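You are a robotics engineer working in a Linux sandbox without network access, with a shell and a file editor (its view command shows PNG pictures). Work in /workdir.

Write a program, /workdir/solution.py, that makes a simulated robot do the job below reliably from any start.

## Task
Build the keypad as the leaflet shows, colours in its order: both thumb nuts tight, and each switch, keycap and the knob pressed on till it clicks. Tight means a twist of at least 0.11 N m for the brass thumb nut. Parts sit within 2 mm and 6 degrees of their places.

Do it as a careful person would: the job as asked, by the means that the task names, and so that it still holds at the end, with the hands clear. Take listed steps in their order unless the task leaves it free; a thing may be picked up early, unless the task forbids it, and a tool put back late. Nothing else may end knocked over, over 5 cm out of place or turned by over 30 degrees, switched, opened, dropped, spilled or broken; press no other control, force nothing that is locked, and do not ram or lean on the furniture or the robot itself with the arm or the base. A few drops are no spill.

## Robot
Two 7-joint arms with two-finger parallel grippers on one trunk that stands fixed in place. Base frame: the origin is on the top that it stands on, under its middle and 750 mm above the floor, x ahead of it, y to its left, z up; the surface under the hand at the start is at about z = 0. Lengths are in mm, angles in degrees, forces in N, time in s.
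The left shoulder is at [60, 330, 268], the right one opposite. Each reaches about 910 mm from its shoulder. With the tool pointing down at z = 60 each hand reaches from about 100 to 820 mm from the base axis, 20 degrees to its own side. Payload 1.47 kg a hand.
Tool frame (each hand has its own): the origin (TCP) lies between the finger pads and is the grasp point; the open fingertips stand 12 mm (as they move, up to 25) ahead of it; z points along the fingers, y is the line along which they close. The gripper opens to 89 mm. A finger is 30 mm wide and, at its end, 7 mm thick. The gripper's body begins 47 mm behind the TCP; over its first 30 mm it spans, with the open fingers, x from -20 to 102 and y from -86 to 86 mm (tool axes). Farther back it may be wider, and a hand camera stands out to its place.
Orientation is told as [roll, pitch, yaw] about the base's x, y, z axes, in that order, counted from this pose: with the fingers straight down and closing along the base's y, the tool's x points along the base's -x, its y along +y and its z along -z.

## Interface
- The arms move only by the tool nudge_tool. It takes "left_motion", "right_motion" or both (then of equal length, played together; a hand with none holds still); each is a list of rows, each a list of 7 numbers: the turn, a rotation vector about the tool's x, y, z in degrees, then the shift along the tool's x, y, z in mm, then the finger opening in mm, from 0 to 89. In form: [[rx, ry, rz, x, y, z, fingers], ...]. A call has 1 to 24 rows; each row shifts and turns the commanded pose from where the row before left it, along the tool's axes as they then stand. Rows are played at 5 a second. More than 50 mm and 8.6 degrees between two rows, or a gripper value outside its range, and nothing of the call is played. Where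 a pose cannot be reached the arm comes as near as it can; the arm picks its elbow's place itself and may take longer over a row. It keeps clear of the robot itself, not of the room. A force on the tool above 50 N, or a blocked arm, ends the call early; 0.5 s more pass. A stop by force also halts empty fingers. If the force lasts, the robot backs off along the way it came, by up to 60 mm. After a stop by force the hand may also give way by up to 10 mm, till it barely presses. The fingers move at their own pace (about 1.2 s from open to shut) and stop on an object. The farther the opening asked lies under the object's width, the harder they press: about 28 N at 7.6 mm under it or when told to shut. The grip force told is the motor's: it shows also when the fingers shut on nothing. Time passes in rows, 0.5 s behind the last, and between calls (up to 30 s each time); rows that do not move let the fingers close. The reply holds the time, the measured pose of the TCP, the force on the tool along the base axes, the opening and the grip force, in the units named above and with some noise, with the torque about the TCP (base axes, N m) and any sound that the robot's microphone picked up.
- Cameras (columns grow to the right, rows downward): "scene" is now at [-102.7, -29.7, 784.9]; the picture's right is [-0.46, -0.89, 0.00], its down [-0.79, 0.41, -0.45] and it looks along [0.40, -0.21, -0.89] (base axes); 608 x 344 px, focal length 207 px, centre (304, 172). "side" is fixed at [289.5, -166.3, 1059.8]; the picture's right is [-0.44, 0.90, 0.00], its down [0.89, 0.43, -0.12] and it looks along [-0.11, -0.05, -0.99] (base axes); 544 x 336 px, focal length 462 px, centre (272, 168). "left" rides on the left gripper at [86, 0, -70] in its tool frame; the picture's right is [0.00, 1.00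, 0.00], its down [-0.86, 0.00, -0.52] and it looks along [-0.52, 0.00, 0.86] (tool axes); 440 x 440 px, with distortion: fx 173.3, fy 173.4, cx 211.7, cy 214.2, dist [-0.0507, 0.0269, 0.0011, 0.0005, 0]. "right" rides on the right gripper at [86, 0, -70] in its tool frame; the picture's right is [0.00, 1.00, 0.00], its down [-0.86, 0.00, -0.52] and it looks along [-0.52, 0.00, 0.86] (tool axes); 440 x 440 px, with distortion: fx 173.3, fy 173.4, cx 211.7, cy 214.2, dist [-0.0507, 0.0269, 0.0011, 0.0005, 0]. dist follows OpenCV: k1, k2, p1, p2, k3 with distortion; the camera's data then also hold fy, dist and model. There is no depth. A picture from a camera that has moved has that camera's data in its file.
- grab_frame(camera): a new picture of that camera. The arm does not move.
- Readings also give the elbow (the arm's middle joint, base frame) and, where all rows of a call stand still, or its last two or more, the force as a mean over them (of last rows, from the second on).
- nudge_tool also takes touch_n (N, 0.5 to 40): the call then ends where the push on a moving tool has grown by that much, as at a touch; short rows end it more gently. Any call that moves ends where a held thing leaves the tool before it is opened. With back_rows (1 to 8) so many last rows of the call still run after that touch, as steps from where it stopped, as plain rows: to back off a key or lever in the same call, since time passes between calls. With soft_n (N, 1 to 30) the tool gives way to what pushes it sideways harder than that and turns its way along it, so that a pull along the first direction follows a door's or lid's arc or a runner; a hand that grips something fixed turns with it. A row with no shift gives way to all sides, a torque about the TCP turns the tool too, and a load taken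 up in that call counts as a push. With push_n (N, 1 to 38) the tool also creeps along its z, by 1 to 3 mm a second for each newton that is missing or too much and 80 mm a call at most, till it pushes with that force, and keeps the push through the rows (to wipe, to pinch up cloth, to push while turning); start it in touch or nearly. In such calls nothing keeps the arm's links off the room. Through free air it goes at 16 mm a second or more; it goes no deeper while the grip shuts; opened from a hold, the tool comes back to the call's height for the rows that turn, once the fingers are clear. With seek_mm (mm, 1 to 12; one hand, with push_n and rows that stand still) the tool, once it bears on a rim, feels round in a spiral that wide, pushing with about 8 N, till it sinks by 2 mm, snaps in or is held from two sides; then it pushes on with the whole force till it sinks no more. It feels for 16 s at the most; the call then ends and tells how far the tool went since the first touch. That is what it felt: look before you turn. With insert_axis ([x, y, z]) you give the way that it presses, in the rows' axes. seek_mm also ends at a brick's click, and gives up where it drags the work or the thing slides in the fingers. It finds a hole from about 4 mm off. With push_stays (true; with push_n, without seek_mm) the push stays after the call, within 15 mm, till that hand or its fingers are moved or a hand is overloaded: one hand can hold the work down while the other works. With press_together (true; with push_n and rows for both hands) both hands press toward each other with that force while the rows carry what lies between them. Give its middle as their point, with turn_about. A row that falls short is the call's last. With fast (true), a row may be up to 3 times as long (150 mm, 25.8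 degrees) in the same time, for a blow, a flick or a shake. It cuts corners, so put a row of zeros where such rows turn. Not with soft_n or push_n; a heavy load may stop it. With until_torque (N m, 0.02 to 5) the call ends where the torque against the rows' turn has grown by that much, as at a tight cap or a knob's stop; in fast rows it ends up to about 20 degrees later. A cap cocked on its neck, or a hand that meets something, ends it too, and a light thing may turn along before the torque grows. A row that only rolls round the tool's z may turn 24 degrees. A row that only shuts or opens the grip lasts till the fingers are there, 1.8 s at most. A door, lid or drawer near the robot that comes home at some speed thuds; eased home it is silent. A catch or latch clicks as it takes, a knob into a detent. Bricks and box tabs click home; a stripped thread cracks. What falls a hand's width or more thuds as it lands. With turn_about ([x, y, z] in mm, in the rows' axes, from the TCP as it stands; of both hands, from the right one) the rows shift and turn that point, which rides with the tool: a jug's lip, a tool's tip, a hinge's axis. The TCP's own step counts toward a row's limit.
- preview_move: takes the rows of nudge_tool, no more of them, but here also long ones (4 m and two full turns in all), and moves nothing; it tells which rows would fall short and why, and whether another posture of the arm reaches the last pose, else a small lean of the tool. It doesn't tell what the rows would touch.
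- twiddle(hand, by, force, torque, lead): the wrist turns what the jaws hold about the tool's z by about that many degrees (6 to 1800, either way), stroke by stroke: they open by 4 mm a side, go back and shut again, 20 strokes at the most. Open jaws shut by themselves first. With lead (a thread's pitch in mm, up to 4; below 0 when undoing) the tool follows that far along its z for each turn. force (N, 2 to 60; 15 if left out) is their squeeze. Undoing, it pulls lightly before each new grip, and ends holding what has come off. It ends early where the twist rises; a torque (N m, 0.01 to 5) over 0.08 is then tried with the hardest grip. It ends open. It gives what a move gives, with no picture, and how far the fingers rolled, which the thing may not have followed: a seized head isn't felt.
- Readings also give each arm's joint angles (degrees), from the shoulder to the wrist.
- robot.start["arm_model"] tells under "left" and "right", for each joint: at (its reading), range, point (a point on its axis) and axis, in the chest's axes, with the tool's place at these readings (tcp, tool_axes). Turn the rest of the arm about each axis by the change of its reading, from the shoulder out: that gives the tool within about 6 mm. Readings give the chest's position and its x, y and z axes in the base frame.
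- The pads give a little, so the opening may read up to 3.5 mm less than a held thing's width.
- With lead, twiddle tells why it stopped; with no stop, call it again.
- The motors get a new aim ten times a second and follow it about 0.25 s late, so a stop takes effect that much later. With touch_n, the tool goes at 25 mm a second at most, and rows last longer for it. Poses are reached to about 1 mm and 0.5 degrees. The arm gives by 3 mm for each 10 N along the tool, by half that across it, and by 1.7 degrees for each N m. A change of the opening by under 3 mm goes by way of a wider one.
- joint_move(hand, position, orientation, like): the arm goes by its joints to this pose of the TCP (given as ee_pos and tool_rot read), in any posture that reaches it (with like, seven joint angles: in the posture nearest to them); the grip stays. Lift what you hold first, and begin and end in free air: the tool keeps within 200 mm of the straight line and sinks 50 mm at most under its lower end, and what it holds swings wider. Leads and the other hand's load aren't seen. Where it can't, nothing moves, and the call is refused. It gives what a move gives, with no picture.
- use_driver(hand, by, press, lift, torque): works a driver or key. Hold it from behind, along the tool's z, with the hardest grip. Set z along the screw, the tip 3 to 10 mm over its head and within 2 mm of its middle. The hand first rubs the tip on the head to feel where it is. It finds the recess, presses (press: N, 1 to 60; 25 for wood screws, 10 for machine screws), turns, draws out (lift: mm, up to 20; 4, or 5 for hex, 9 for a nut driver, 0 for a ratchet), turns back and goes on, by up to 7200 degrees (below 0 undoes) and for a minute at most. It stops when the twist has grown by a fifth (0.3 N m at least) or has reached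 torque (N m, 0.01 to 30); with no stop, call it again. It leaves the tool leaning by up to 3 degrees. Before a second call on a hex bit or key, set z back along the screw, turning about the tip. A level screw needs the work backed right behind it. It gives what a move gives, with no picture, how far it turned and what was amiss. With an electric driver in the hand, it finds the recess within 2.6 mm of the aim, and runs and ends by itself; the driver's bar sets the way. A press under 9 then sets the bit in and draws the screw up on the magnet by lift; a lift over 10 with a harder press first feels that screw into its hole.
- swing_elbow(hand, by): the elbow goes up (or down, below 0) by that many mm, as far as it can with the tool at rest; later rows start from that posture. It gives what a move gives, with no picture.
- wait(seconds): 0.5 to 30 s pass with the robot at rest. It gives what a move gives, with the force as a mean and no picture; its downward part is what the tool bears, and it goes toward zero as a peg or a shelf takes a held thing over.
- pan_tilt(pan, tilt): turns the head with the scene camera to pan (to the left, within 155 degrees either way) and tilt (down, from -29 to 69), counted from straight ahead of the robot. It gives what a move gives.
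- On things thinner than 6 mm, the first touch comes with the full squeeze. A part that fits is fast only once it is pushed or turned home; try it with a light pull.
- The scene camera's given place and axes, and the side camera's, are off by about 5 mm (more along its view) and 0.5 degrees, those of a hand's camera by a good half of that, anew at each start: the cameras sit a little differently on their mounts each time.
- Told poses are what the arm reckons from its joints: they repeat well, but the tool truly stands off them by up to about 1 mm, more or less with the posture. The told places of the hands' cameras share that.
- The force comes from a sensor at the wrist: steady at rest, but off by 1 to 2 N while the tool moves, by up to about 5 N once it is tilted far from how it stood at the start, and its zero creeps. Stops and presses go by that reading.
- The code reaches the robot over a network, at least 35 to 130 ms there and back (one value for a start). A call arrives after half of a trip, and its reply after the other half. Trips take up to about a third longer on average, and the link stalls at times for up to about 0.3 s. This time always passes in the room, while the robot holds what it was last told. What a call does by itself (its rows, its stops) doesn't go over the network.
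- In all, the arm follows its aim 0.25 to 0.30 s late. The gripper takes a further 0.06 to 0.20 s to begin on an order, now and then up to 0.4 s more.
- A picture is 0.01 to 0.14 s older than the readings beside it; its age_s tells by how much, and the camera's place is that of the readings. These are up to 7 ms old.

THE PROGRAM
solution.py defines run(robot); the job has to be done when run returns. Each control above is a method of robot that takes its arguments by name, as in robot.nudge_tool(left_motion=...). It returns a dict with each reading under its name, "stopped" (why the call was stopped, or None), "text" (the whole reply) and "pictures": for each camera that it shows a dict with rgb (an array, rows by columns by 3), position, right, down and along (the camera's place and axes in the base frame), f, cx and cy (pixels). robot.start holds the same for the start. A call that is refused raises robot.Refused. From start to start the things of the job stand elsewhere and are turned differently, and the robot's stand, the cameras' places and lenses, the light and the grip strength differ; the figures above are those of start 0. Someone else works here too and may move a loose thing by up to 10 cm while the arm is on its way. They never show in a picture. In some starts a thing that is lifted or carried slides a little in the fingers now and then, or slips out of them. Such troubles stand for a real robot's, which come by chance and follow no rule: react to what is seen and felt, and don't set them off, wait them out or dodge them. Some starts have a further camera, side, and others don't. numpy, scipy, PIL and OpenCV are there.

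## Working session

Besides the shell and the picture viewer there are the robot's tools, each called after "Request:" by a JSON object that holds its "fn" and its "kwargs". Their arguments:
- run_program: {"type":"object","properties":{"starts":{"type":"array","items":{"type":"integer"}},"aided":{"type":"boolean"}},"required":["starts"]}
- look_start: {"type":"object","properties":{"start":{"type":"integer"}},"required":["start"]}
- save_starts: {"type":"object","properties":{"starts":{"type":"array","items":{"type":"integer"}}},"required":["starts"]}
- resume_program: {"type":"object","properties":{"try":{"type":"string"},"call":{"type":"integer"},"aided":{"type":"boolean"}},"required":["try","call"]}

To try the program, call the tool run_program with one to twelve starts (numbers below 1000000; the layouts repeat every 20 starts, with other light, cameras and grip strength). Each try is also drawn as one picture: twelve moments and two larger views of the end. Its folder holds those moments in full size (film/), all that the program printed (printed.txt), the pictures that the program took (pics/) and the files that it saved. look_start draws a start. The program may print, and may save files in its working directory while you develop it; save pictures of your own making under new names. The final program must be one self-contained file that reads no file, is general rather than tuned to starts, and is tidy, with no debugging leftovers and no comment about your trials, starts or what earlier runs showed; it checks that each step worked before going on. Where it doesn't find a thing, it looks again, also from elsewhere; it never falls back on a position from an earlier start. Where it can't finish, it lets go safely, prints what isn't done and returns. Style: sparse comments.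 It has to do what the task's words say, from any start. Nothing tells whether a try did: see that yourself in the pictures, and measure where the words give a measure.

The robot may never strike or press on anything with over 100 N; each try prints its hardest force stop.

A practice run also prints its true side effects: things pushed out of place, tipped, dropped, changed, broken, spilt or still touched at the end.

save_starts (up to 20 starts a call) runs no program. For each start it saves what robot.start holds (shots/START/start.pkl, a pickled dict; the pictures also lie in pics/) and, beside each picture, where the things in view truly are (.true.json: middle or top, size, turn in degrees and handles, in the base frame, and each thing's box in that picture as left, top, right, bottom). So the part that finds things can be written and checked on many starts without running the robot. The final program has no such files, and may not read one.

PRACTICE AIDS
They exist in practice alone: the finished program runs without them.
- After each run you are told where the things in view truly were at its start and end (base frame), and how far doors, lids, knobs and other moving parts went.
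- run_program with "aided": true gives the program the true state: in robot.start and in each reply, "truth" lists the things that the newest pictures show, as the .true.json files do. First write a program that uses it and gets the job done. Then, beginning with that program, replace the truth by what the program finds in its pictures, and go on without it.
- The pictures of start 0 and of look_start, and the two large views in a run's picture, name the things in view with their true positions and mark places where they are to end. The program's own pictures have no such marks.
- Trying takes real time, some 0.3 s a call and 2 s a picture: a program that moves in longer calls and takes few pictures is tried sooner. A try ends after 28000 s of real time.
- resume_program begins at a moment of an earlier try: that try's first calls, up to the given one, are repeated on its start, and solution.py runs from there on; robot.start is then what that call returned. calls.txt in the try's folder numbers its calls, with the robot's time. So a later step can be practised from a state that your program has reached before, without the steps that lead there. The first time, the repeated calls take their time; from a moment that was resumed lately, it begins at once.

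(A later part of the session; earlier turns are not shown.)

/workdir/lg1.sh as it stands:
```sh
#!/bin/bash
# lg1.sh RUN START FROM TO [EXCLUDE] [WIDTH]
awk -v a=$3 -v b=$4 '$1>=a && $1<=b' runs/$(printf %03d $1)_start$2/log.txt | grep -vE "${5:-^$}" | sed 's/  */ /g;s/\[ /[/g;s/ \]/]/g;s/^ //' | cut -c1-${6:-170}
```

Request:
{"fn": "run_program", "kwargs": {"starts": [60,62,65,66,69,70,71,76,83,88,97,98], "aided": true}}

```text
start 60: the program ran to its end; ended at 919 s after 641 calls; force stops 0; side effects: none; picture: runs/032_start60/film.png
truly, at the start (base frame, mm): circuit board middle [199.0, -160.0, 26.0], turned -90.0 degrees; switch plate middle [199.0, -410.0, 19.0], turned -90.0 degrees; brass thumb nut middle [175.0, 0.0, 12.0], turned -63.0 degrees; brass thumb nut middle [201.0, -565.0, 12.0], turned -90.0 degrees; green key switch middle [309.0, -490.0, 14.0], turned -86.0 degrees; green keycap middle [276.0, -83.0, 12.0], turned 24.0 degrees; red key switch middle [242.0, -92.0, 14.0], turned 170.0 degrees; red keycap middle [248.0, -432.0, 12.0], turned 23.0 degrees; yellow key switch middle [259.0, -490.0, 14.0], turned -81.0 degrees; yellow keycap middle [262.0, 36.0, 12.0], turned 127.0 degrees; blue key switch middle [310.0, -120.0, 14.0], turned 56.0 degrees; blue keycap middle [319.0, -421.0, 12.0], turned 42.0 degrees; white key switch middle [306.0, 12.0, 14.0], turned -25.0 degrees; white keycap middle [309.0, -540.0, 12.0], turned -96.0 degrees; purple key switch middle [259.0, -540.0, 14.0], turned -100.0 degrees; purple keycap middle [217.0, -28.0, 12.0], turned -18.0 degrees
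truly, at the end (base frame, mm): circuit board middle [292.0, -284.0, 34.0], turned -90.0 degrees; switch plate middle [292.0, -284.0, 28.0], turned -90.0 degrees; brass thumb nut middle [292.0, -191.0, 36.0], turned -41.0 degrees; brass thumb nut middle [292.0, -377.0, 36.0], turned 1.0 degrees; green key switch middle [292.0, -218.0, 34.0], turned -89.0 degrees; green keycap middle [292.0, -218.0, 43.0], turned 90.0 degrees; red key switch middle [292.0, -237.0, 34.0], turned -90.0 degrees; red keycap middle [292.0, -237.0, 43.0], turned 180.0 degrees; yellow key switch middle [292.0, -256.0, 34.0], turned 0.0 degrees; yellow keycap middle [292.0, -256.0, 43.0], turned 0.0 degrees; blue key switch middle [292.0, -275.0, 34.0], turned -90.0 degrees; blue keycap middle [292.0, -275.0, 43.0], turned 90.0 degrees; white key switch middle [292.0, -294.0, 34.0], turned 0.0 degrees; white keycap middle [292.0, -294.0, 43.0], turned 0.0 degrees; purple key switch middle [292.0, -313.0, 34.0], turned 1.0 degrees; purple keycap middle [292.0, -313.0, 43.0], turned 0.0 degrees
undone [] 0
clock 919.0

start 62: the program ran to its end; ended at 1009 s after 716 calls; force stops 0; side effects: none; picture: runs/032_start62/film.png
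truly, at the start (base frame, mm): circuit board middle [168.0, 47.0, 16.0], turned -96.0 degrees; switch plate middle [199.0, -310.0, 19.0], turned -90.0 degrees; brass thumb nut middle [266.0, -31.0, 12.0], turned -115.0 degrees; brass thumb nut middle [250.0, -383.0, 12.0], turned -137.0 degrees; green key switch middle [309.0, -390.0, 14.0], turned -86.0 degrees; green keycap middle [320.0, 138.0, 12.0], turned -23.0 degrees; red key switch middle [309.0, 70.0, 14.0], turned -97.0 degrees; red keycap middle [259.0, -340.0, 12.0], turned -83.0 degrees; yellow key switch middle [259.0, -424.0, 14.0], turned -2.0 degrees; yellow keycap middle [188.0, -176.0, 12.0], turned 19.0 degrees; blue key switch middle [235.0, -105.0, 14.0], turned -140.0 degrees; blue keycap middle [309.0, -340.0, 12.0], turned -87.0 degrees; white key switch middle [110.0, -114.0, 8.0], turned 121.0 degrees; white keycap middle [309.0, -440.0, 12.0], turned -96.0 degrees; purple key switch middle [231.0, -455.0, 14.0], turned 18.0 degrees; purple keycap middle [282.0, 133.0, 12.0], turned 88.0 degrees
truly, at the end (base frame, mm): circuit board middle [293.0, -186.0, 34.0], turned -90.0 degrees; switch plate middle [292.0, -186.0, 28.0], turned -90.0 degrees; brass thumb nut middle [292.0, -278.0, 36.0], turned -47.0 degrees; brass thumb nut middle [292.0, -92.0, 36.0], turned -137.0 degrees; green key switch middle [292.0, -120.0, 34.0], turned 0.0 degrees; green keycap middle [292.0, -120.0, 43.0], turned -90.0 degrees; red key switch middle [292.0, -139.0, 34.0], turned 0.0 degrees; red keycap middle [292.0, -139.0, 43.0], turned 1.0 degrees; yellow key switch middle [292.0, -158.0, 34.0], turned -180.0 degrees; yellow keycap middle [292.0, -158.0, 43.0], turned 90.0 degrees; blue key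 switch middle [292.0, -177.0, 34.0], turned 1.0 degrees; blue keycap middle [292.0, -177.0, 43.0], turned 0.0 degrees; white key switch middle [292.0, -196.0, 34.0], turned -180.0 degrees; white keycap middle [292.0, -196.0, 43.0], turned 0.0 degrees; purple keycap middle [292.0, -215.0, 43.0], turned 91.0 degrees; volume knob middle [293.0, -245.0, 40.0], turned 75.0 degrees
undone [] 0
clock 1009.1

start 65: the program ran to its end; ended at 941 s after 628 calls; force stops 0; side effects: none; picture: runs/032_start65/film.png
truly, at the start (base frame, mm): circuit board middle [186.0, -149.0, 26.0], turned 104.0 degrees; switch plate middle [199.0, -410.0, 19.0], turned -90.0 degrees; brass thumb nut middle [249.0, 57.0, 8.0], turned -2.0 degrees; brass thumb nut middle [201.0, -565.0, 12.0], turned -90.0 degrees; green key switch middle [309.0, -490.0, 14.0], turned -86.0 degrees; green keycap middle [245.0, -68.0, 12.0], turned 21.0 degrees; red key switch middle [286.0, -27.0, 14.0], turned -43.0 degrees; red keycap middle [259.0, -440.0, 12.0], turned -83.0 degrees; yellow key switch middle [259.0, -490.0, 14.0], turned -81.0 degrees; yellow keycap middle [287.0, 15.0, 12.0], turned -4.0 degrees; blue key switch middle [193.0, -13.0, 14.0], turned -50.0 degrees; blue keycap middle [309.0, -440.0, 12.0], turned -87.0 degrees; white key switch middle [309.0, -130.0, 14.0], turned -84.0 degrees; white keycap middle [309.0, -540.0, 12.0], turned -96.0 degrees; purple key switch middle [259.0, -540.0, 14.0], turned -100.0 degrees; purple keycap middle [236.0, 2.0, 12.0], turned -99.0 degrees
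truly, at the end (base frame, mm): circuit board middle [293.0, -286.0, 34.0], turned -90.0 degrees; switch plate middle [292.0, -286.0, 28.0], turned -91.0 degrees; brass thumb nut middle [291.0, -378.0, 36.0], turned 143.0 degrees; brass thumb nut middle [293.0, -192.0, 36.0], turned -26.0 degrees; green key switch middle [293.0, -220.0, 34.0], turned -91.0 degrees; green keycap middle [293.0, -220.0, 43.0], turned -91.0 degrees; red key switch middle [293.0, -239.0, 34.0], turned -1.0 degrees; red keycap middle [293.0, -239.0, 43.0], turned 0.0 degrees; yellow key switch middle [292.0, -258.0, 34.0], turned -1.0 degrees; yellow keycap middle [292.0, -258.0, 43.0], turned 89.0 degrees; blue key switch middle [292.0, -277.0, 34.0], turned -1.0 degrees; blue keycap middle [292.0, -277.0, 43.0], turned 0.0 degrees; white key switch middle [292.0, -296.0, 34.0], turned -1.0 degrees; white keycap middle [292.0, -296.0, 43.0], turned 0.0 degrees; purple key switch middle [292.0, -315.0, 34.0], turned 179.0 degrees; purple keycap middle [292.0, -315.0, 43.0], turned -1.0 degrees
undone [] 0
clock 941.2

start 66: the program ran to its end; ended at 1038 s after 724 calls; force stops 0; side effects: none; picture: runs/032_start66/film.png
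truly, at the start (base frame, mm): circuit board middle [186.0, -232.0, 26.0], turned -91.0 degrees; switch plate middle [199.0, -510.0, 19.0], turned -90.0 degrees; brass thumb nut middle [201.0, -105.0, 12.0], turned -90.0 degrees; brass thumb nut middle [216.0, -665.0, 12.0], turned -120.0 degrees; green key switch middle [309.0, -590.0, 14.0], turned -86.0 degrees; green keycap middle [205.0, -59.0, 12.0], turned 31.0 degrees; red key switch middle [234.0, -118.0, 14.0], turned -153.0 degrees; red keycap middle [259.0, -540.0, 12.0], turned -83.0 degrees; yellow key switch middle [259.0, -590.0, 14.0], turned -81.0 degrees; yellow keycap middle [258.0, -214.0, 12.0], turned -3.0 degrees; blue key switch middle [322.0, -227.0, 14.0], turned 177.0 degrees; blue keycap middle [309.0, -540.0, 12.0], turned -87.0 degrees; white key switch middle [148.0, -112.0, 7.0], turned 122.0 degrees; white keycap middle [305.0, -663.0, 12.0], turned 71.0 degrees; purple key switch middle [259.0, -640.0, 14.0], turned -100.0 degrees; purple keycap middle [252.0, -46.0, 10.0], turned 159.0 degrees
truly, at the end (base frame, mm): circuit board middle [293.0, -385.0, 34.0], turned -90.0 degrees; switch plate middle [293.0, -385.0, 28.0], turned -90.0 degrees; brass thumb nut middle [292.0, -478.0, 36.0], turned -31.0 degrees; brass thumb nut middle [293.0, -292.0, 36.0], turned -77.0 degrees; green keycap middle [293.0, -319.0, 43.0], turned -90.0 degrees; red key switch middle [293.0, -338.0, 34.0], turned 90.0 degrees; red keycap middle [293.0, -338.0, 43.0], turned 0.0 degrees; yellow keycap middle [293.0, -357.0, 43.0], turned 90.0 degrees; blue key switch middle [293.0, -376.0, 34.0], turned -90.0 degrees; blue keycap middle [293.0, -376.0, 43.0], turned 0.0 degrees; white key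 switch middle [293.0, -396.0, 34.0], turned 90.0 degrees; white keycap middle [293.0, -396.0, 43.0], turned -180.0 degrees; purple keycap middle [293.0, -415.0, 43.0], turned 90.0 degrees; volume knob middle [293.0, -444.0, 40.0], turned -102.0 degrees; keypad case middle [292.0, -385.0, 23.0], turned -90.0 degrees; keypad leaflet middle [440.0, -506.0, 115.0], turned -91.0 degrees
undone [] 0
clock 1037.8

start 69: the program ran to its end; ended at 1261 s after 823 calls; force stops 0; side effects: none; picture: runs/032_start69/film.png
truly, at the start (base frame, mm): circuit board middle [182.0, -142.0, 26.0], turned -111.0 degrees; switch plate middle [199.0, -410.0, 19.0], turned -90.0 degrees; brass thumb nut middle [180.0, 41.0, 12.0], turned -150.0 degrees; brass thumb nut middle [297.0, -570.0, 12.0], turned 162.0 degrees; green key switch middle [309.0, -490.0, 14.0], turned -86.0 degrees; green keycap middle [219.0, -273.0, 12.0], turned 30.0 degrees; red key switch middle [228.0, 27.0, 14.0], turned 140.0 degrees; red keycap middle [259.0, -440.0, 12.0], turned -83.0 degrees; yellow key switch middle [175.0, -555.0, 14.0], turned -38.0 degrees; yellow keycap middle [303.0, 22.0, 12.0], turned -8.0 degrees; blue key switch middle [273.0, 55.0, 8.0], turned 171.0 degrees; blue keycap middle [297.0, -445.0, 12.0], turned -115.0 degrees; white key switch middle [324.0, -146.0, 14.0], turned -101.0 degrees; white keycap middle [323.0, -524.0, 12.0], turned -5.0 degrees; purple key switch middle [251.0, -544.0, 14.0], turned 46.0 degrees; purple keycap middle [259.0, -30.0, 12.0], turned -80.0 degrees
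truly, at the end (base frame, mm): circuit board middle [291.0, -284.0, 34.0], turned -91.0 degrees; switch plate middle [292.0, -284.0, 28.0], turned -91.0 degrees; brass thumb nut middle [290.0, -378.0, 36.0], turned 55.0 degrees; brass thumb nut middle [292.0, -192.0, 36.0], turned 156.0 degrees; green key switch middle [293.0, -218.0, 34.0], turned -1.0 degrees; green keycap middle [293.0, -218.0, 43.0], turned 179.0 degrees; red key switch middle [292.0, -238.0, 34.0], turned 179.0 degrees; red keycap middle [292.0, -238.0, 43.0], turned -1.0 degrees; yellow key switch middle [292.0, -257.0, 34.0], turned 89.0 degrees; yellow keycap middle [292.0, -257.0, 43.0], turned 89.0 degrees; blue key switch middle [292.0, -276.0, 34.0], turned -91.0 degrees; blue keycap middle [292.0, -276.0, 43.0], turned -1.0 degrees; white key switch middle [292.0, -295.0, 34.0], turned -1.0 degrees; white keycap middle [292.0, -295.0, 43.0], turned 89.0 degrees; purple key switch middle [291.0, -314.0, 34.0], turned -91.0 degrees; purple keycap middle [291.0, -314.0, 43.0], turned 179.0 degrees
undone [] 0
clock 1260.9

start 70: the program ran to its end; ended at 1454 s after 993 calls; force stops 0; side effects: none; picture: runs/032_start70/film.png
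truly, at the start (base frame, mm): circuit board middle [165.0, -2.0, 16.0], turned -109.0 degrees; switch plate middle [199.0, -410.0, 19.0], turned -90.0 degrees; brass thumb nut middle [201.0, -5.0, 12.0], turned -90.0 degrees; brass thumb nut middle [217.0, -538.0, 12.0], turned -9.0 degrees; green key switch middle [309.0, -490.0, 14.0], turned -86.0 degrees; green keycap middle [213.0, -140.0, 12.0], turned -55.0 degrees; red key switch middle [280.0, 28.0, 14.0], turned -128.0 degrees; red keycap middle [259.0, -440.0, 12.0], turned -83.0 degrees; yellow key switch middle [259.0, -490.0, 14.0], turned -81.0 degrees; yellow keycap middle [255.0, -145.0, 12.0], turned 76.0 degrees; blue key switch middle [208.0, -223.0, 14.0], turned -64.0 degrees; blue keycap middle [309.0, -440.0, 12.0], turned -87.0 degrees; white key switch middle [297.0, -129.0, 14.0], turned -17.0 degrees; white keycap middle [309.0, -540.0, 12.0], turned -96.0 degrees; purple key switch middle [246.0, -569.0, 14.0], turned 0.0 degrees; purple keycap middle [248.0, -69.0, 12.0], turned -169.0 degrees
truly, at the end (base frame, mm): switch plate middle [292.0, -285.0, 28.0], turned -90.0 degrees; brass thumb nut middle [293.0, -191.0, 36.0], turned -32.0 degrees; brass thumb nut middle [292.0, -377.0, 36.0], turned 68.0 degrees; green key switch middle [293.0, -219.0, 34.0], turned 0.0 degrees; green keycap middle [293.0, -219.0, 43.0], turned 180.0 degrees; red key switch middle [293.0, -238.0, 34.0], turned -90.0 degrees; red keycap middle [293.0, -238.0, 43.0], turned 0.0 degrees; yellow key switch middle [292.0, -257.0, 34.0], turned 180.0 degrees; yellow keycap middle [292.0, -257.0, 43.0], turned 0.0 degrees; blue key switch middle [292.0, -276.0, 34.0], turned -90.0 degrees; blue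 keycap middle [292.0, -276.0, 43.0], turned 90.0 degrees; white key switch middle [292.0, -295.0, 34.0], turned -90.0 degrees; white keycap middle [292.0, -295.0, 43.0], turned -1.0 degrees; purple key switch middle [292.0, -314.0, 34.0], turned 89.0 degrees; purple keycap middle [292.0, -314.0, 43.0], turned -90.0 degrees; volume knob middle [292.0, -343.0, 40.0], turned 6.0 degrees
undone [] 0
clock 1454.3

start 71: the program ran to its end; ended at 1550 s after 1110 calls; force stops 0; side effects: none; picture: runs/032_start71/film.png
truly, at the start (base frame, mm): circuit board middle [158.0, -170.0, 15.0], turned -92.0 degrees; switch plate middle [199.0, -410.0, 19.0], turned -90.0 degrees; brass thumb nut middle [320.0, -88.0, 12.0], turned 48.0 degrees; brass thumb nut middle [201.0, -565.0, 12.0], turned -90.0 degrees; green key switch middle [309.0, -490.0, 14.0], turned -86.0 degrees; green keycap middle [257.0, 37.0, 12.0], turned 22.0 degrees; red key switch middle [210.0, -224.0, 14.0], turned 10.0 degrees; red keycap middle [259.0, -440.0, 12.0], turned -83.0 degrees; yellow key switch middle [259.0, -490.0, 14.0], turned -81.0 degrees; yellow keycap middle [161.0, 33.0, 10.0], turned -142.0 degrees; blue key switch middle [325.0, 40.0, 14.0], turned -21.0 degrees; blue keycap middle [309.0, -440.0, 12.0], turned -87.0 degrees; white key switch middle [236.0, -172.0, 14.0], turned 155.0 degrees; white keycap middle [321.0, -564.0, 12.0], turned -66.0 degrees; purple key switch middle [278.0, -556.0, 14.0], turned -80.0 degrees; purple keycap middle [240.0, -112.0, 12.0], turned 13.0 degrees
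truly, at the end (base frame, mm): circuit board middle [292.0, -285.0, 34.0], turned -90.0 degrees; switch plate middle [292.0, -285.0, 28.0], turned -90.0 degrees; brass thumb nut middle [292.0, -192.0, 36.0], turned -90.0 degrees; brass thumb nut middle [292.0, -378.0, 36.0], turned -33.0 degrees; green key switch middle [292.0, -219.0, 34.0], turned 0.0 degrees; green keycap middle [292.0, -219.0, 43.0], turned -90.0 degrees; red key switch middle [292.0, -239.0, 34.0], turned 90.0 degrees; red keycap middle [292.0, -239.0, 43.0], turned 0.0 degrees; yellow key switch middle [292.0, -258.0, 34.0], turned 90.0 degrees; yellow keycap middle [292.0, -258.0, 43.0], turned 0.0 degrees; blue key switch middle [292.0, -277.0, 34.0], turned 90.0 degrees; blue keycap middle [292.0, -277.0, 43.0], turned 179.0 degrees; white key switch middle [292.0, -296.0, 34.0], turned -90.0 degrees; white keycap middle [292.0, -296.0, 43.0], turned 90.0 degrees; purple key switch middle [292.0, -315.0, 34.0], turned 0.0 degrees; purple keycap middle [292.0, -315.0, 43.0], turned 90.0 degrees
undone [] 0
clock 1549.7

start 76: the program ran to its end; ended at 1048 s after 742 calls; force stops 0; side effects: none; picture: runs/032_start76/film.png
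truly, at the start (base frame, mm): circuit board middle [159.0, 26.0, 15.0], turned 91.0 degrees; switch plate middle [199.0, -310.0, 19.0], turned -90.0 degrees; brass thumb nut middle [290.0, -21.0, 12.0], turned -46.0 degrees; brass thumb nut middle [251.0, -446.0, 12.0], turned 27.0 degrees; green key switch middle [177.0, -462.0, 14.0], turned -126.0 degrees; green keycap middle [219.0, -112.0, 12.0], turned 101.0 degrees; red key switch middle [325.0, 75.0, 14.0], turned 28.0 degrees; red keycap middle [192.0, -167.0, 12.0], turned -68.0 degrees; yellow key switch middle [261.0, -333.0, 14.0], turned -138.0 degrees; yellow keycap middle [156.0, -117.0, 9.0], turned -159.0 degrees; blue key switch middle [230.0, -182.0, 14.0], turned -145.0 degrees; blue keycap middle [309.0, -340.0, 12.0], turned -87.0 degrees; white key switch middle [226.0, -76.0, 14.0], turned 47.0 degrees; white keycap middle [312.0, -378.0, 12.0], turned 60.0 degrees; purple key switch middle [271.0, -400.0, 14.0], turned 169.0 degrees; purple keycap middle [283.0, 139.0, 12.0], turned -64.0 degrees
truly, at the end (base frame, mm): circuit board middle [293.0, -185.0, 34.0], turned -90.0 degrees; switch plate middle [293.0, -185.0, 28.0], turned -90.0 degrees; brass thumb nut middle [293.0, -92.0, 36.0], turned -11.0 degrees; brass thumb nut middle [292.0, -278.0, 36.0], turned 95.0 degrees; green key switch middle [293.0, -119.0, 34.0], turned 90.0 degrees; green keycap middle [293.0, -119.0, 43.0], turned 90.0 degrees; red key switch middle [293.0, -138.0, 34.0], turned 90.0 degrees; red keycap middle [293.0, -138.0, 43.0], turned 0.0 degrees; yellow key switch middle [293.0, -157.0, 34.0], turned 0.0 degrees; yellow keycap middle [293.0, -157.0, 43.0], turned 90.0 degrees; blue key switch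 middle [293.0, -176.0, 34.0], turned 179.0 degrees; blue keycap middle [293.0, -176.0, 43.0], turned 90.0 degrees; white key switch middle [293.0, -195.0, 34.0], turned -90.0 degrees; white keycap middle [293.0, -195.0, 43.0], turned 180.0 degrees; purple key switch middle [293.0, -214.0, 34.0], turned 90.0 degrees; purple keycap middle [293.0, -214.0, 43.0], turned 179.0 degrees
undone [] 0
clock 1047.7

start 83: the program ran to its end; ended at 1079 s after 713 calls; force stops 0; side effects: none; picture: runs/032_start83/film.png
truly, at the start (base frame, mm): circuit board middle [199.0, -60.0, 26.0], turned -90.0 degrees; switch plate middle [199.0, -310.0, 19.0], turned -90.0 degrees; brass thumb nut middle [216.0, 77.0, 12.0], turned 147.0 degrees; brass thumb nut middle [221.0, -457.0, 12.0], turned 17.0 degrees; green key switch middle [180.0, -454.0, 14.0], turned -18.0 degrees; green keycap middle [265.0, 37.0, 12.0], turned 89.0 degrees; red key switch middle [298.0, 112.0, 14.0], turned -116.0 degrees; red keycap middle [259.0, -340.0, 12.0], turned -83.0 degrees; yellow key switch middle [259.0, -390.0, 14.0], turned -81.0 degrees; yellow keycap middle [176.0, 87.0, 12.0], turned -148.0 degrees; blue key switch middle [280.0, 163.0, 7.0], turned -84.0 degrees; blue keycap middle [309.0, -340.0, 12.0], turned -87.0 degrees; white key switch middle [327.0, 12.0, 14.0], turned -174.0 degrees; white keycap middle [309.0, -440.0, 12.0], turned -96.0 degrees; purple key switch middle [275.0, -447.0, 14.0], turned 105.0 degrees; purple keycap middle [176.0, 138.0, 12.0], turned -48.0 degrees
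truly, at the end (base frame, mm): circuit board middle [292.0, -185.0, 34.0], turned -90.0 degrees; switch plate middle [291.0, -186.0, 28.0], turned -90.0 degrees; brass thumb nut middle [292.0, -279.0, 36.0], turned -164.0 degrees; brass thumb nut middle [292.0, -93.0, 36.0], turned 51.0 degrees; green key switch middle [292.0, -120.0, 34.0], turned 0.0 degrees; green keycap middle [292.0, -120.0, 43.0], turned 0.0 degrees; red key switch middle [292.0, -139.0, 34.0], turned -90.0 degrees; red keycap middle [292.0, -139.0, 43.0], turned 0.0 degrees; yellow key switch middle [291.0, -158.0, 34.0], turned 0.0 degrees; yellow keycap middle [291.0, -158.0, 43.0], turned -90.0 degrees; blue key switch middle [291.0, -177.0, 34.0], turned 180.0 degrees; blue keycap middle [291.0, -177.0, 43.0], turned 0.0 degrees; white key switch middle [291.0, -196.0, 34.0], turned -90.0 degrees; white keycap middle [291.0, -196.0, 43.0], turned 0.0 degrees; purple key switch middle [291.0, -215.0, 34.0], turned 179.0 degrees; purple keycap middle [291.0, -215.0, 43.0], turned 180.0 degrees
undone [] 0
clock 1078.7

start 88: the program ran to its end; ended at 897 s after 624 calls; force stops 0; side effects: none; picture: runs/032_start88/film.png
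truly, at the start (base frame, mm): circuit board middle [194.0, -224.0, 26.0], turned 71.0 degrees; switch plate middle [199.0, -510.0, 19.0], turned -90.0 degrees; brass thumb nut middle [157.0, -219.0, 6.0], turned -86.0 degrees; brass thumb nut middle [201.0, -665.0, 12.0], turned -90.0 degrees; green key switch middle [231.0, -374.0, 14.0], turned -162.0 degrees; green keycap middle [309.0, -73.0, 12.0], turned 86.0 degrees; red key switch middle [313.0, -120.0, 14.0], turned 35.0 degrees; red keycap middle [253.0, -527.0, 12.0], turned 126.0 degrees; yellow key switch middle [276.0, -582.0, 14.0], turned -176.0 degrees; yellow keycap middle [309.0, -180.0, 12.0], turned -99.0 degrees; blue key switch middle [301.0, -218.0, 14.0], turned -124.0 degrees; blue keycap middle [309.0, -540.0, 12.0], turned -87.0 degrees; white key switch middle [266.0, -84.0, 14.0], turned 138.0 degrees; white keycap middle [309.0, -640.0, 12.0], turned -96.0 degrees; purple key switch middle [259.0, -640.0, 14.0], turned -100.0 degrees; purple keycap middle [175.0, -118.0, 12.0], turned -70.0 degrees
truly, at the end (base frame, mm): circuit board middle [293.0, -385.0, 34.0], turned -90.0 degrees; switch plate middle [293.0, -384.0, 28.0], turned -90.0 degrees; brass thumb nut middle [293.0, -291.0, 36.0], turned 159.0 degrees; brass thumb nut middle [292.0, -477.0, 36.0], turned 130.0 degrees; green key switch middle [293.0, -318.0, 34.0], turned 90.0 degrees; green keycap middle [293.0, -318.0, 43.0], turned 90.0 degrees; red key switch middle [293.0, -337.0, 34.0], turned 90.0 degrees; red keycap middle [293.0, -337.0, 43.0], turned 180.0 degrees; yellow key switch middle [293.0, -356.0, 34.0], turned 180.0 degrees; yellow keycap middle [293.0, -356.0, 43.0], turned 0.0 degrees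; blue key switch middle [293.0, -375.0, 34.0], turned -90.0 degrees; blue keycap middle [293.0, -375.0, 43.0], turned -1.0 degrees; white key switch middle [293.0, -394.0, 34.0], turned 179.0 degrees; white keycap middle [293.0, -394.0, 43.0], turned 0.0 degrees; purple key switch middle [292.0, -413.0, 34.0], turned 179.0 degrees; purple keycap middle [292.0, -413.0, 43.0], turned 180.0 degrees
undone [] 0
clock 896.5

start 97: the program ran to its end; ended at 1158 s after 799 calls; force stops 0; side effects: none; picture: runs/032_start97/film.png
truly, at the start (base frame, mm): circuit board middle [157.0, -82.0, 15.0], turned -90.0 degrees; switch plate middle [199.0, -460.0, 19.0], turned -90.0 degrees; brass thumb nut middle [300.0, -56.0, 12.0], turned 133.0 degrees; brass thumb nut middle [258.0, -570.0, 12.0], turned 177.0 degrees; green key switch middle [303.0, -590.0, 14.0], turned 135.0 degrees; green keycap middle [266.0, -192.0, 12.0], turned -83.0 degrees; red key switch middle [175.0, -273.0, 14.0], turned 14.0 degrees; red keycap middle [235.0, -318.0, 12.0], turned 155.0 degrees; yellow key switch middle [198.0, -589.0, 14.0], turned -120.0 degrees; yellow keycap middle [255.0, -110.0, 12.0], turned -32.0 degrees; blue key switch middle [224.0, -216.0, 14.0], turned -113.0 degrees; blue keycap middle [319.0, -506.0, 12.0], turned -63.0 degrees; white key switch middle [217.0, -7.0, 14.0], turned 53.0 degrees; white keycap middle [268.0, -482.0, 12.0], turned 10.0 degrees; purple key switch middle [254.0, -602.0, 14.0], turned 57.0 degrees; purple keycap middle [220.0, -137.0, 12.0], turned -174.0 degrees
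truly, at the end (base frame, mm): circuit board middle [292.0, -335.0, 34.0], turned -90.0 degrees; switch plate middle [292.0, -335.0, 28.0], turned -89.0 degrees; brass thumb nut middle [292.0, -242.0, 36.0], turned -8.0 degrees; brass thumb nut middle [293.0, -428.0, 36.0], turned -4.0 degrees; green key switch middle [292.0, -269.0, 34.0], turned 0.0 degrees; green keycap middle [292.0, -269.0, 43.0], turned -179.0 degrees; red key switch middle [292.0, -288.0, 34.0], turned -179.0 degrees; red keycap middle [292.0, -288.0, 43.0], turned -89.0 degrees; yellow key switch middle [292.0, -307.0, 34.0], turned -180.0 degrees; yellow keycap middle [292.0, -307.0, 43.0], turned -180.0 degrees; blue key switch middle [292.0, -326.0, 34.0], turned 0.0 degrees; blue keycap middle [292.0, -326.0, 43.0], turned 0.0 degrees; white key switch middle [292.0, -345.0, 34.0], turned 90.0 degrees; white keycap middle [292.0, -345.0, 43.0], turned -90.0 degrees; purple key switch middle [292.0, -364.0, 34.0], turned 91.0 degrees; purple keycap middle [292.0, -364.0, 43.0], turned 0.0 degrees
undone [] 0
clock 1157.5

start 98: the program ran to its end; ended at 1008 s after 718 calls; force stops 0; side effects: none; picture: runs/032_start98/film.png
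truly, at the start (base frame, mm): circuit board middle [182.0, -103.0, 24.0], turned 3.0 degrees; switch plate middle [199.0, -410.0, 19.0], turned -90.0 degrees; brass thumb nut middle [175.0, -28.0, 12.0], turned 11.0 degrees; brass thumb nut middle [196.0, -551.0, 12.0], turned -5.0 degrees; green key switch middle [317.0, -474.0, 14.0], turned -138.0 degrees; green keycap middle [160.0, 18.0, 10.0], turned -77.0 degrees; red key switch middle [245.0, 4.0, 14.0], turned -63.0 degrees; red keycap middle [259.0, -440.0, 12.0], turned -83.0 degrees; yellow key switch middle [259.0, -490.0, 14.0], turned -81.0 degrees; yellow keycap middle [253.0, -51.0, 12.0], turned 102.0 degrees; blue key switch middle [219.0, -31.0, 14.0], turned 126.0 degrees; blue keycap middle [309.0, -440.0, 12.0], turned -87.0 degrees; white key switch middle [324.0, -133.0, 14.0], turned 73.0 degrees; white keycap middle [309.0, -540.0, 12.0], turned -96.0 degrees; purple key switch middle [252.0, -529.0, 14.0], turned 96.0 degrees; purple keycap middle [320.0, -1.0, 12.0], turned -134.0 degrees
truly, at the end (base frame, mm): circuit board middle [292.0, -283.0, 34.0], turned -90.0 degrees; switch plate middle [293.0, -283.0, 28.0], turned -90.0 degrees; brass thumb nut middle [293.0, -191.0, 36.0], turned 84.0 degrees; brass thumb nut middle [292.0, -377.0, 36.0], turned 59.0 degrees; green key switch middle [293.0, -217.0, 34.0], turned -90.0 degrees; green keycap middle [293.0, -217.0, 43.0], turned 180.0 degrees; red key switch middle [293.0, -236.0, 34.0], turned 180.0 degrees; red keycap middle [293.0, -236.0, 43.0], turned 0.0 degrees; yellow key switch middle [293.0, -255.0, 34.0], turned 0.0 degrees; yellow keycap middle [293.0, -255.0, 43.0], turned -180.0 degrees; blue key switch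 middle [293.0, -274.0, 34.0], turned 180.0 degrees; blue keycap middle [293.0, -274.0, 43.0], turned 0.0 degrees; white key switch middle [293.0, -293.0, 34.0], turned 180.0 degrees; white keycap middle [293.0, -293.0, 43.0], turned 180.0 degrees; purple key switch middle [293.0, -312.0, 34.0], turned 179.0 degrees; purple keycap middle [293.0, -312.0, 43.0], turned -91.0 degrees
undone [] 0
clock 1007.6
```

```bash
cd /workdir; for d in runs/032_*; do echo "== $d snaps $(grep -o 'snap' $d/log.txt | wc -l)"; grep -E 'TROUBLE|STUCK|pop|thud|crack' $d/log.txt | cut -c1-150; done; cat exp/dbg.py | head -100
```

```text
== runs/032_start60 snaps 13
 647 #429 TROUBLE the green keycap: it has slid in the fingers
 709 #477   * joint_move {} [236.8, -181.0, 91.5] [1.0, -0.1, 1.2] heard: thud | stopped : the held thing left the tool
 709 #477 TROUBLE the red keycap: it slipped in the fingers
== runs/032_start62 snaps 13
== runs/032_start65 snaps 13
 910 #600 TROUBLE the black knob: it slipped in the fingers
== runs/032_start66 snaps 13
== runs/032_start69 snaps 13
 267 #162 TROUBLE the first thumb nut: it slipped in the fingers
 748 #457 TROUBLE the white switch: it slipped in the fingers
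 848 #523 TROUBLE the white switch: it slipped in the fingers
== runs/032_start70 snaps 13
  73 #45 TROUBLE the circuit board: it slipped in the fingers
 124 #81 TROUBLE the circuit board: the fingers did not get it
 933 #612 TROUBLE the green keycap: it slipped in the fingers
 969 #638 TROUBLE the green keycap: the fingers did not get down to it
1196 #792 TROUBLE the blue keycap: it slipped in the fingers
1241 #829 TROUBLE the white keycap: it has moved
1252 #836 TROUBLE the white keycap: it has moved
1262 #843 TROUBLE the white keycap: it has moved
1380 #920 TROUBLE the black knob: it has moved
== runs/032_start71 snaps 13
  74 #47 TROUBLE the circuit board: it slipped in the fingers
 125 #84 TROUBLE the circuit board: the fingers did not get it
 159 #105 TROUBLE the circuit board: the fingers did not get it
 194 #125 TROUBLE the circuit board: it lay badly and is first put in front of the case
 658 #446 TROUBLE the red switch: it has slid in the fingers
 717 #487 TROUBLE the yellow switch: it slipped in the fingers
 740 #504 TROUBLE the yellow switch: it slipped in the fingers
 896 #612 TROUBLE the purple switch: it slipped in the fingers
 949 #648 TROUBLE the purple switch: the fingers did not get down to it
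1007 #683 TROUBLE the purple switch: no free way for the arm
1155 #794 TROUBLE the yellow keycap: it slipped in the fingers
1219 #847 TROUBLE the yellow keycap: no free way for the arm
1351 #946 TROUBLE the white keycap: it has slid in the fingers
1417 #992   * nudge_tool {} [237.3, -261.2, 90.8] [-1.3, -0.5, 0.0] heard: thud | stopped in row 9 : the held thing left the tool
1417 #992 TROUBLE the purple keycap: it slipped in the fingers
== runs/032_start76 snaps 13
 184 #131 TROUBLE the first thumb nut: the fingers did not get it
 575 #399 TROUBLE the white switch: it slipped in the fingers
== runs/032_start83 snaps 13
 739 #469 TROUBLE the red keycap: it has moved
 783 #496 TROUBLE the red keycap: it slipped in the fingers
== runs/032_start88 snaps 13
== runs/032_start97 snaps 17
  73 #45 TROUBLE the circuit board: the fingers did not get it
 557 #357 TROUBLE the red switch: no free way for the arm
 812 #513 TROUBLE the purple switch: it has slid in the fingers
 930 #598   * nudge_tool {'push_n': 12, 'soft_n': 1} [292.9, -294.9, 73.2] [-0.5, -0.6, 9.1] heard: snap, pop
 938 #604   * nudge_tool {} [293.5, -297.7, 67.9] [-2.1, -1.3, 4.0] heard: pop, snap
 946 #611   * nudge_tool {'push_n': 12, 'soft_n': 1} [292.7, -295.8, 73.0] [-0.3, -0.7, 11.5] heard: snap, pop
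 973 #631   * nudge_tool {} [291.9, -297.1, 66.6] [0.2, -1.6, 0.2] heard: pop
== runs/032_start98 snaps 14
  76 #41 TROUBLE the circuit board: it has moved
 115 #68 TROUBLE the circuit board: the fingers did not get it
 268 #176 TROUBLE the first thumb nut: the fingers did not get it
 735 #496   * nudge_tool {'push_n': 1, 'soft_n': 1} [292.2, -318.3, 58.9] [0.3, -0.2, 2.6] heard: pop


import pickle, time
say_print = print
class Spy:
    """Practice wrapper: keeps truth, clock and pictures for offline checks."""
    def __init__(s, robot):
        s.r = robot; s.start = robot.start; s.Refused = robot.Refused; s.T = []; s.clock = robot.start['clock']; s.log = []; s.ev = []; s.out = open('log.txt', 'w'); s.force = s.tq = np.zeros(3); s.n = 0; s.cap = 1750
    def __getattr__(s, k):
        def call(**kw):
            try: r = getattr(s.r, k)(**kw)
            except s.Refused as e:
                s.say('REFUSED', k, np.round(kw.get('position', 0)), str(e)[:20]); raise
            s.force = np.array(r.get('right_wrist_force', s.force)); s.tq = r.get('right_torque', s.tq)
            s.n += 1; s.clock = r.get('clock', s.clock)
            if s.clock > s.cap: raise SystemError('clock cap')
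            if k == 'grab_frame': s.T = r.get('truth', []); s.pic = r['pictures']['right']
            h = [l for l in r['text'].split('\n') if l.startswith(('heard', 'stopped', 'seek', 'fingers rolled'))]
            if h: s.say('  *', k, {a: b for a, b in kw.items() if not isinstance(b, list) and a != 'hand'}, r.get('right_ee_pos'), r.get('right_wrist_force'), ' | '.join(x.replace('(right hand)', '').replace('the force on the tool changed by as much as was asked', 'touch').split('; the commanded')[0][:150] for x in h))
            return r
        return call
    def say(s, *a):
        print('%4.0f #%d' % (s.clock, s.n), *[np.round(x, 2) if isinstance(x, (np.ndarray, float, np.floating)) else x for x in a], file=s.out, flush=True)
    def true(s, name, near=None):
        c = [t for t in s.T if t['name'].replace('key switch', 'switch').replace('thumb ', '').replace('volume', 'black') == name]
        return min(c, key=lambda t: 0 if near is None else norm(np.array(t['centre']) - near), default=None)

def spy_on(robot):
    np.set_printoptions(suppress=True, linewidth=200)
    R = Spy(robot); job = Job(R); b = job.bench; h = job.hand; tag = ['']
    def hook(obj, name, after=None, before=None):
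        f = getattr(obj, name)
        def g(*a, **k):
            t = time.process_time(); tag.append(name)
            if before: before(*a)
            try: r = f(*a, **k)
            finally: tag.pop()
            if after: after(r, time.process_time() - t, *a)
            return r
        setattr(obj, name, g)
    def snapped(v, t):
        R.log.append(dict(tag='/'.join(tag), pos=h.pos, rot=h.rot, q=h.joints, w=h.width, cam={k: v for k, v in R.pic.items() if k != 'rgb'}, truth=R.T, corr=b.correction.copy(), clock=R.clock,
                          held=job.held and (job.held.pos.copy(), job.held.rot, getattr(job.source, 'shape', None) and job.source.shape.name)))
    hook(b, 'snap', snapped)
    def vs(p):
        t = R.true(p.shape.name, p.pos)
        return (p.shape.name, p.pos, 'tilt', round(p.tilt), 'm', p.match, 'e', p.edge) + (('err', p.pos - t['centre'], 0 if p.shape.round else round(wrap(p.yaw - t['yaw'], 90), 1), t['tilt']) if t else ())
    def tl(n):
        t = R.true(n); return (t['centre'], t['yaw'], t['tilt']) if t else None
    hook(b, 'explore', lambda r, t: R.say('explore', t, b.case.pos, b.case.yaw, b.case.match, b.mat.pos, b.correction, len(R.log)))
    hook(b, 'read_leaflet', lambda r, t: R.say('leaflet', t, r))
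    hook(b, 'measure', lambda r, t, G: R.say('measure', t, r[0].pos, r[0].yaw, r[0].tilt, np.array([g.match for g in G]), tl('circuit board' if G[0].tint else 'switch plate')))
    hook(b, 'refit', lambda r, t, body, *a: R.say('refit', r, body.pos, body.yaw, body.tilt, body.match, tl('circuit board' if body.tint else 'switch plate')))
    hook(b, 'search', lambda r, t, *a: R.say('search', t, *a, len(R.log), ', '.join('%s %.2f %d %d' % (p.shape.name, p.credit, *p.pos[:2]) for p in b.parts)))
    hook(b, 'inspect', lambda r, t, g, *a: R.say('inspect', t, g.shape.name, len(r[1]), *(vs(r[0]) if r[0] else (None, g.pos))))
    hook(b, 'confirm', lambda r, t, p, *a: R.say('confirm', r, *vs(p)))
    hook(b, 'track_keypad', lambda r, t, *a: R.say('keypad', b.keypad.pos, b.keypad.yaw, b.keypad.match, h.flipped))
    hook(job, 'plan', lambda r, t, *a: R.say('plan', t, r[0][1].pos, 'open', r[0][0].opening, 'direct', r[0][0].direct, 'flip', r[1], 'yaw', heading(r[0][0].rot[:, 1]) - 90))
    hook(job, 'take', lambda r, t, *a: R.say('took', h.width))
    hook(b, 'sight', lambda r, t, body, *a: R.say('sight', body.pos, body.yaw, body.match, a[2]))
    hook(h, 'glide', lambda r, t, *a: R.say('glide', r, a[0], h.pos))
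    hook(h, 'fold', lambda r, t, *a: R.say('fold', *a))
    hook(h, 'push', lambda r, t, *a: R.say('  push', *a, h.pos, R.force, job.held and job.foot_height()))
    hook(job, 'release', before=lambda *a: R.say('release', h.pos, R.force, job.held and job.in_hand().pos, job.held and job.in_hand().tilt))
    def hold(r, t, *a):
        l = R.log[-1]; at = l['pos'] + l['rot'] @ job.held.pos; t = R.true(job.source.shape.name, at)
        if t: R.say('hold err', (t['centre'] - at) @ h.rot, t['tilt'])
    hook(job, 'bring', hold)
    hook(job, 'tighten', lambda r, t: R.say('tighten', r, h.pos))
    hook(h, 'roll_to', lambda r, t, *a: 'tighten' in tag and R.say('  roll', r, h.joints[6], round(h.twist, 3), h.width, R.force))
    hook(job, 'slide_in', lambda r, t, *a: R.say('slide', r, t))
    hook(b, 'stray', lambda r, t: R.say('stray', r, (R.true(job.source.shape.name) or {}).get('centre')))
    hook(job, 'recover', before=lambda: job.held and R.say('recover', h.width, h.pos))
    hook(job, 'set_down', before=lambda: R.say('set down'))
    hook(job, 'attempt', before=lambda *a: R.say('==', a[0]))
    globals()['print'] = lambda m, *a, **k: say_print(m, *a, **k) if k else R.say('TROUBLE', str(m)[:130])
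    fe = globals()['fit_edges']
    def fit_spy(bodies, views, reaches, *a):
        p = bodies[0].pos, bodies[0].rot; fe(bodies, views, reaches, *a)
        if len(tag) <= 2 and job.held and len(views) == 1 and not isinstance(job.source, Part): R.say('in hand', (bodies[0].pos - p[0]) @ p[1], turn_of(p[1].T @ bodies[0].rot), bodies[0].match, bodies[0].pos, tl('circuit board' if bodies[0].tint else 'switch plate'))
    globals()['fit_edges'] = fit_spy
    return R, job

def guarded(R, f):
    import traceback
    try: f()
    except Exception: say_print('cap' if R.clock > R.cap else traceback.format_exc()[-700:])
    finally: pickle.dump(R.log, open('log.pkl', 'wb')); R.say('end'); say_print('clock', R.clock)
```

```bash
cd /workdir && ./lg1.sh 32 97 895 1010 'xxxx' 170; echo ------; ./lg1.sh 32 98 690 790 'xxxx' 170; echo; grep -h tighten runs/032_*/log.txt | awk '{print $4}' | tr '\n' ' '
```

```text
897 #575 inspect 0.15 red keycap 1 red keycap [234.61 -318.1 12.] tilt 0 m 0.88 e 0.32 err [-0.39 -0.1 0.] 1.1 0
897 #575 plan 0.21 [6. 0. 23.1] open 29.0 direct True flip True yaw -203.92
902 #577 glide True [229.13 -315.67 80.1] [229.3 -315.8 79.8]
902 #578 confirm True red keycap [234.56 -318.1 12.] tilt 0 m 0.8 e 0.32 err [-0.44 -0.1 0.] 0.9 0
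907 #582 took 17.6
907 #582 glide False [231.58 -364.37 90.8] [228.8 -315.9 89.3]
907 #582 glide False [230.19 -340.13 100.05] [228.8 -315.9 89.3]
909 #583 REFUSED joint_move [230. -340. 100.] it found no way ther
912 #584 glide True [230.19 -340.13 100.05] [230.1 -340. 99.6]
912 #584 glide False [231.58 -364.37 90.8] [230.1 -340. 99.6]
918 #587 glide True [291.57 -363.9 90.8] [291.4 -364. 90.1]
920 #589 glide True [291.03 -293.9 90.8] [291.8 -294.2 91.1]
920 #590 slide -0.5 0.13
920 #590 keypad [292.37 -334.71 30.6] -89.64 0.84 True
921 #591 hold err [0.24 -0.79 0.28] 1
923 #592 release [292.1 -294.3 67.5] [-1.5 -0.9 1.1] [292.02 -288.25 44.7] 0.1
929 #597 push 4 5 [292.6 -294.1 74.5] [-1.4 -1. 7.] None
930 #598 * nudge_tool {'push_n': 12, 'soft_n': 1} [292.9, -294.9, 73.2] [-0.5, -0.6, 9.1] heard: snap, pop
930 #598 push 12 6 [292.9 -294.9 73.2] [-0.5 -0.6 9.1] None
932 #599 push 1 4 [291.1 -296.3 73.4] [0.3 -1.2 0.4] None
938 #604 * nudge_tool {} [293.5, -297.7, 67.9] [-2.1, -1.3, 4.0] heard: pop, snap
945 #610 push 4 5 [292.9 -295. 74.7] [-1.3 -1.1 4.5] None
946 #611 * nudge_tool {'push_n': 12, 'soft_n': 1} [292.7, -295.8, 73.0] [-0.3, -0.7, 11.5] heard: snap, pop
946 #611 push 12 6 [292.7 -295.8 73.] [-0.3 -0.7 11.5] None
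948 #612 push 1 4 [291. -296.8 73.5] [0.2 -1.3 0.6] None
957 #618 push 6 12 [292.1 -294.3 66.7] [-1.3 -0.3 7.1] 37.87
958 #619 push 1 3 [291.5 -295.2 67.] [0.3 0.4 0.5] 38.26
958 #619 release [291.5 -295.2 67.] [0.3 0.4 0.5] [291.51 -288.91 44.26] 0.61
964 #624 push 4 5 [291.9 -294.2 73.3] [-0.9 -1.3 3.8] None
966 #625 push 12 6 [292. -294.7 73.] [0.6 -1.4 9.5] None
967 #626 push 1 4 [291.1 -295.7 73.6] [0.1 -1. 0.9] None
973 #631 * nudge_tool {} [291.9, -297.1, 66.6] [0.2, -1.6, 0.2] heard: pop
980 #637 * nudge_tool {'push_n': 4, 'soft_n': 1} [292.5, -294.4, 72.9] [-0.2, -0.8, 3.0] heard: snap
980 #637 push 4 5 [292.5 -294.4 72.9] [-0.2 -0.8 3.] None
981 #638 * nudge_tool {'push_n': 12, 'soft_n': 1} [292.6, -294.9, 72.5] [-1.0, -2.2, 14.0] heard: snap
981 #638 push 12 6 [292.6 -294.9 72.5] [-1. -2.2 14.] None
983 #639 push 1 4 [291.8 -295.6 73.6] [0.6 -0.1 1.7] None
984 #641 == the yellow keycap
990 #644 glide True [329.69 -153. 90.] [329. -152.9 89.5]
990 #645 inspect 0.21 yellow keycap 1 yellow keycap [255.34 -109.82 12.] tilt 0 m 0.79 e 0.41 err [0.34 0.18 0.] 0.3 0
990 #645 plan 0.32 [6. 0. 23.1] open 29.0 direct True flip True yaw 58.31
994 #648 confirm True yellow keycap [255.41 -109.69 12.] tilt 0 m 0.71 e 0.41 err [0.41 0.31 0.] 0.5 0
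1000 #652 took 17.6
1004 #653 glide True [232.68 -383.82 90.8] [232.7 -384.1 90.3]
1007 #657 slide -1.5 0.17
1007 #657 keypad [292.37 -334.3 30.6] -89.69 0.75 True
1008 #658 hold err [0.44 -0.07 -0.41] 0
1010 #659 release [292.5 -313.6 67.3] [-0.7 -2.5 2.2] [292.38 -307.14 44.49] 0.22
------
693 #466 took 13.3
696 #467 glide True [232.92 -228.59 94.7] [233.1 -228.3 94.5]
698 #468 glide True [292.92 -229.05 94.7] [293.2 -229.1 94.6]
699 #471 slide -1.5 0.1
699 #471 keypad [292.58 -283. 30.6] -90.29 0.73 True
701 #472 hold err [-0.51 0.7 0.11] 1
704 #473 * nudge_tool {'push_n': 6, 'soft_n': 1} [292.6, -299.7, 58.5] [-1.7, -0.7, 8.6] heard: snap
704 #473 push 6 12 [292.6 -299.7 58.5] [-1.7 -0.7 8.6] 25.81
705 #474 push 1 3 [292.4 -299.8 58.5] [1.6 2. 0.6] 25.82
705 #474 release [292.4 -299.8 58.5] [1.6 2. 0.6] [292.49 -293.48 33.42] 0.22
708 #477 == the purple switch
714 #480 glide True [338.15 -528.55 90.] [338.3 -528.8 89.4]
714 #481 inspect 0.3 purple switch 1 purple switch [252.27 -528.02 13.6] tilt 0 m 0.8 e 0.18 err [0.27 -0.02 -0.4] 0.6 0
714 #481 plan 0.22 [-6. -0. 24.95] open 26.0 direct True flip True yaw 6.55
717 #484 confirm True purple switch [252.24 -528.08 13.6] tilt 0 m 0.75 e 0.18 err [0.24 -0.08 -0.4] 0.4 0
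722 #488 took 13.7
726 #489 glide True [232.76 -247.84 94.2] [232.8 -248. 93.9]
728 #490 glide True [292.75 -248.15 94.2] [293.2 -248.6 94.3]
729 #493 slide -1.5 0.09
729 #493 keypad [292.44 -283.33 30.6] -90.35 0.77 True
731 #494 hold err [0.61 0.38 -0.31] 0
734 #495 * nudge_tool {'push_n': 6, 'soft_n': 1} [292.4, -317.9, 58.2] [-1.2, -0.2, 8.8] heard: snap
734 #495 push 6 12 [292.4 -317.9 58.2] [-1.2 -0.2 8.8] 26.02
735 #496 * nudge_tool {'push_n': 1, 'soft_n': 1} [292.2, -318.3, 58.9] [0.3, -0.2, 2.6] heard: pop
735 #496 push 1 3 [292.2 -318.3 58.9] [0.3 -0.2 2.6] 26.72
735 #496 release [292.2 -318.3 58.9] [0.3 -0.2 2.6] [292.35 -312.36 34.32] 0.28
736 #497 * nudge_tool {} [292.2, -318.1, 58.4] [0.3, 0.1, 0.1] heard: snap
738 #499 == the green keycap
758 #516 inspect 3.99 green keycap 3 green keycap [159.04 18.49 10.11] tilt 22 m 0.75 e 0.3 err [0.04 0.49 0.11] 1.7 23
758 #516 plan 0.1 [6. -0. 22.84] open 30 direct False flip True yaw -168.28
764 #519 confirm True green keycap [159.07 18.52 10.14] tilt 22 m 0.74 e 0.3 err [0.07 0.52 0.14] 1.9 23
770 #523 took 17.6
770 #523 set down
772 #524 glide True [201.94 -0. 90.88] [201.6 0.5 91.5]
776 #526 release [202.4 -0.2 35.8] [0.3 0. 0.3] [200.46 -0.2 12.61] 1.17
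780 #531 inspect 0.18 green keycap 1 green keycap [200.59 -0.65 12.] tilt 0 m 0.72 e 0.23 err [0.59 -0.65 0.] -0.6 0
780 #531 plan 0.19 [-6. 0. 23.1] open 29.0 direct True flip True yaw -180.59
784 #534 confirm True green keycap [200.38 -0.65 12.] tilt 0 m 0.63 e 0.23 err [0.38 -0.65 0.] 0.1 0
790 #538 took 17.6

0.16 0.13 0.14 0.16 0.14 0.15 0.17 0.11 0.11 0.13 0.17 0.15 0.14 0.13 0.16 0.11 0.18 0.14 0.12 0.15 0.14 0.02 0.16 0.19 0.16 0.16 0.16 0.15 0.15 0.16 0.14 0.16 
```

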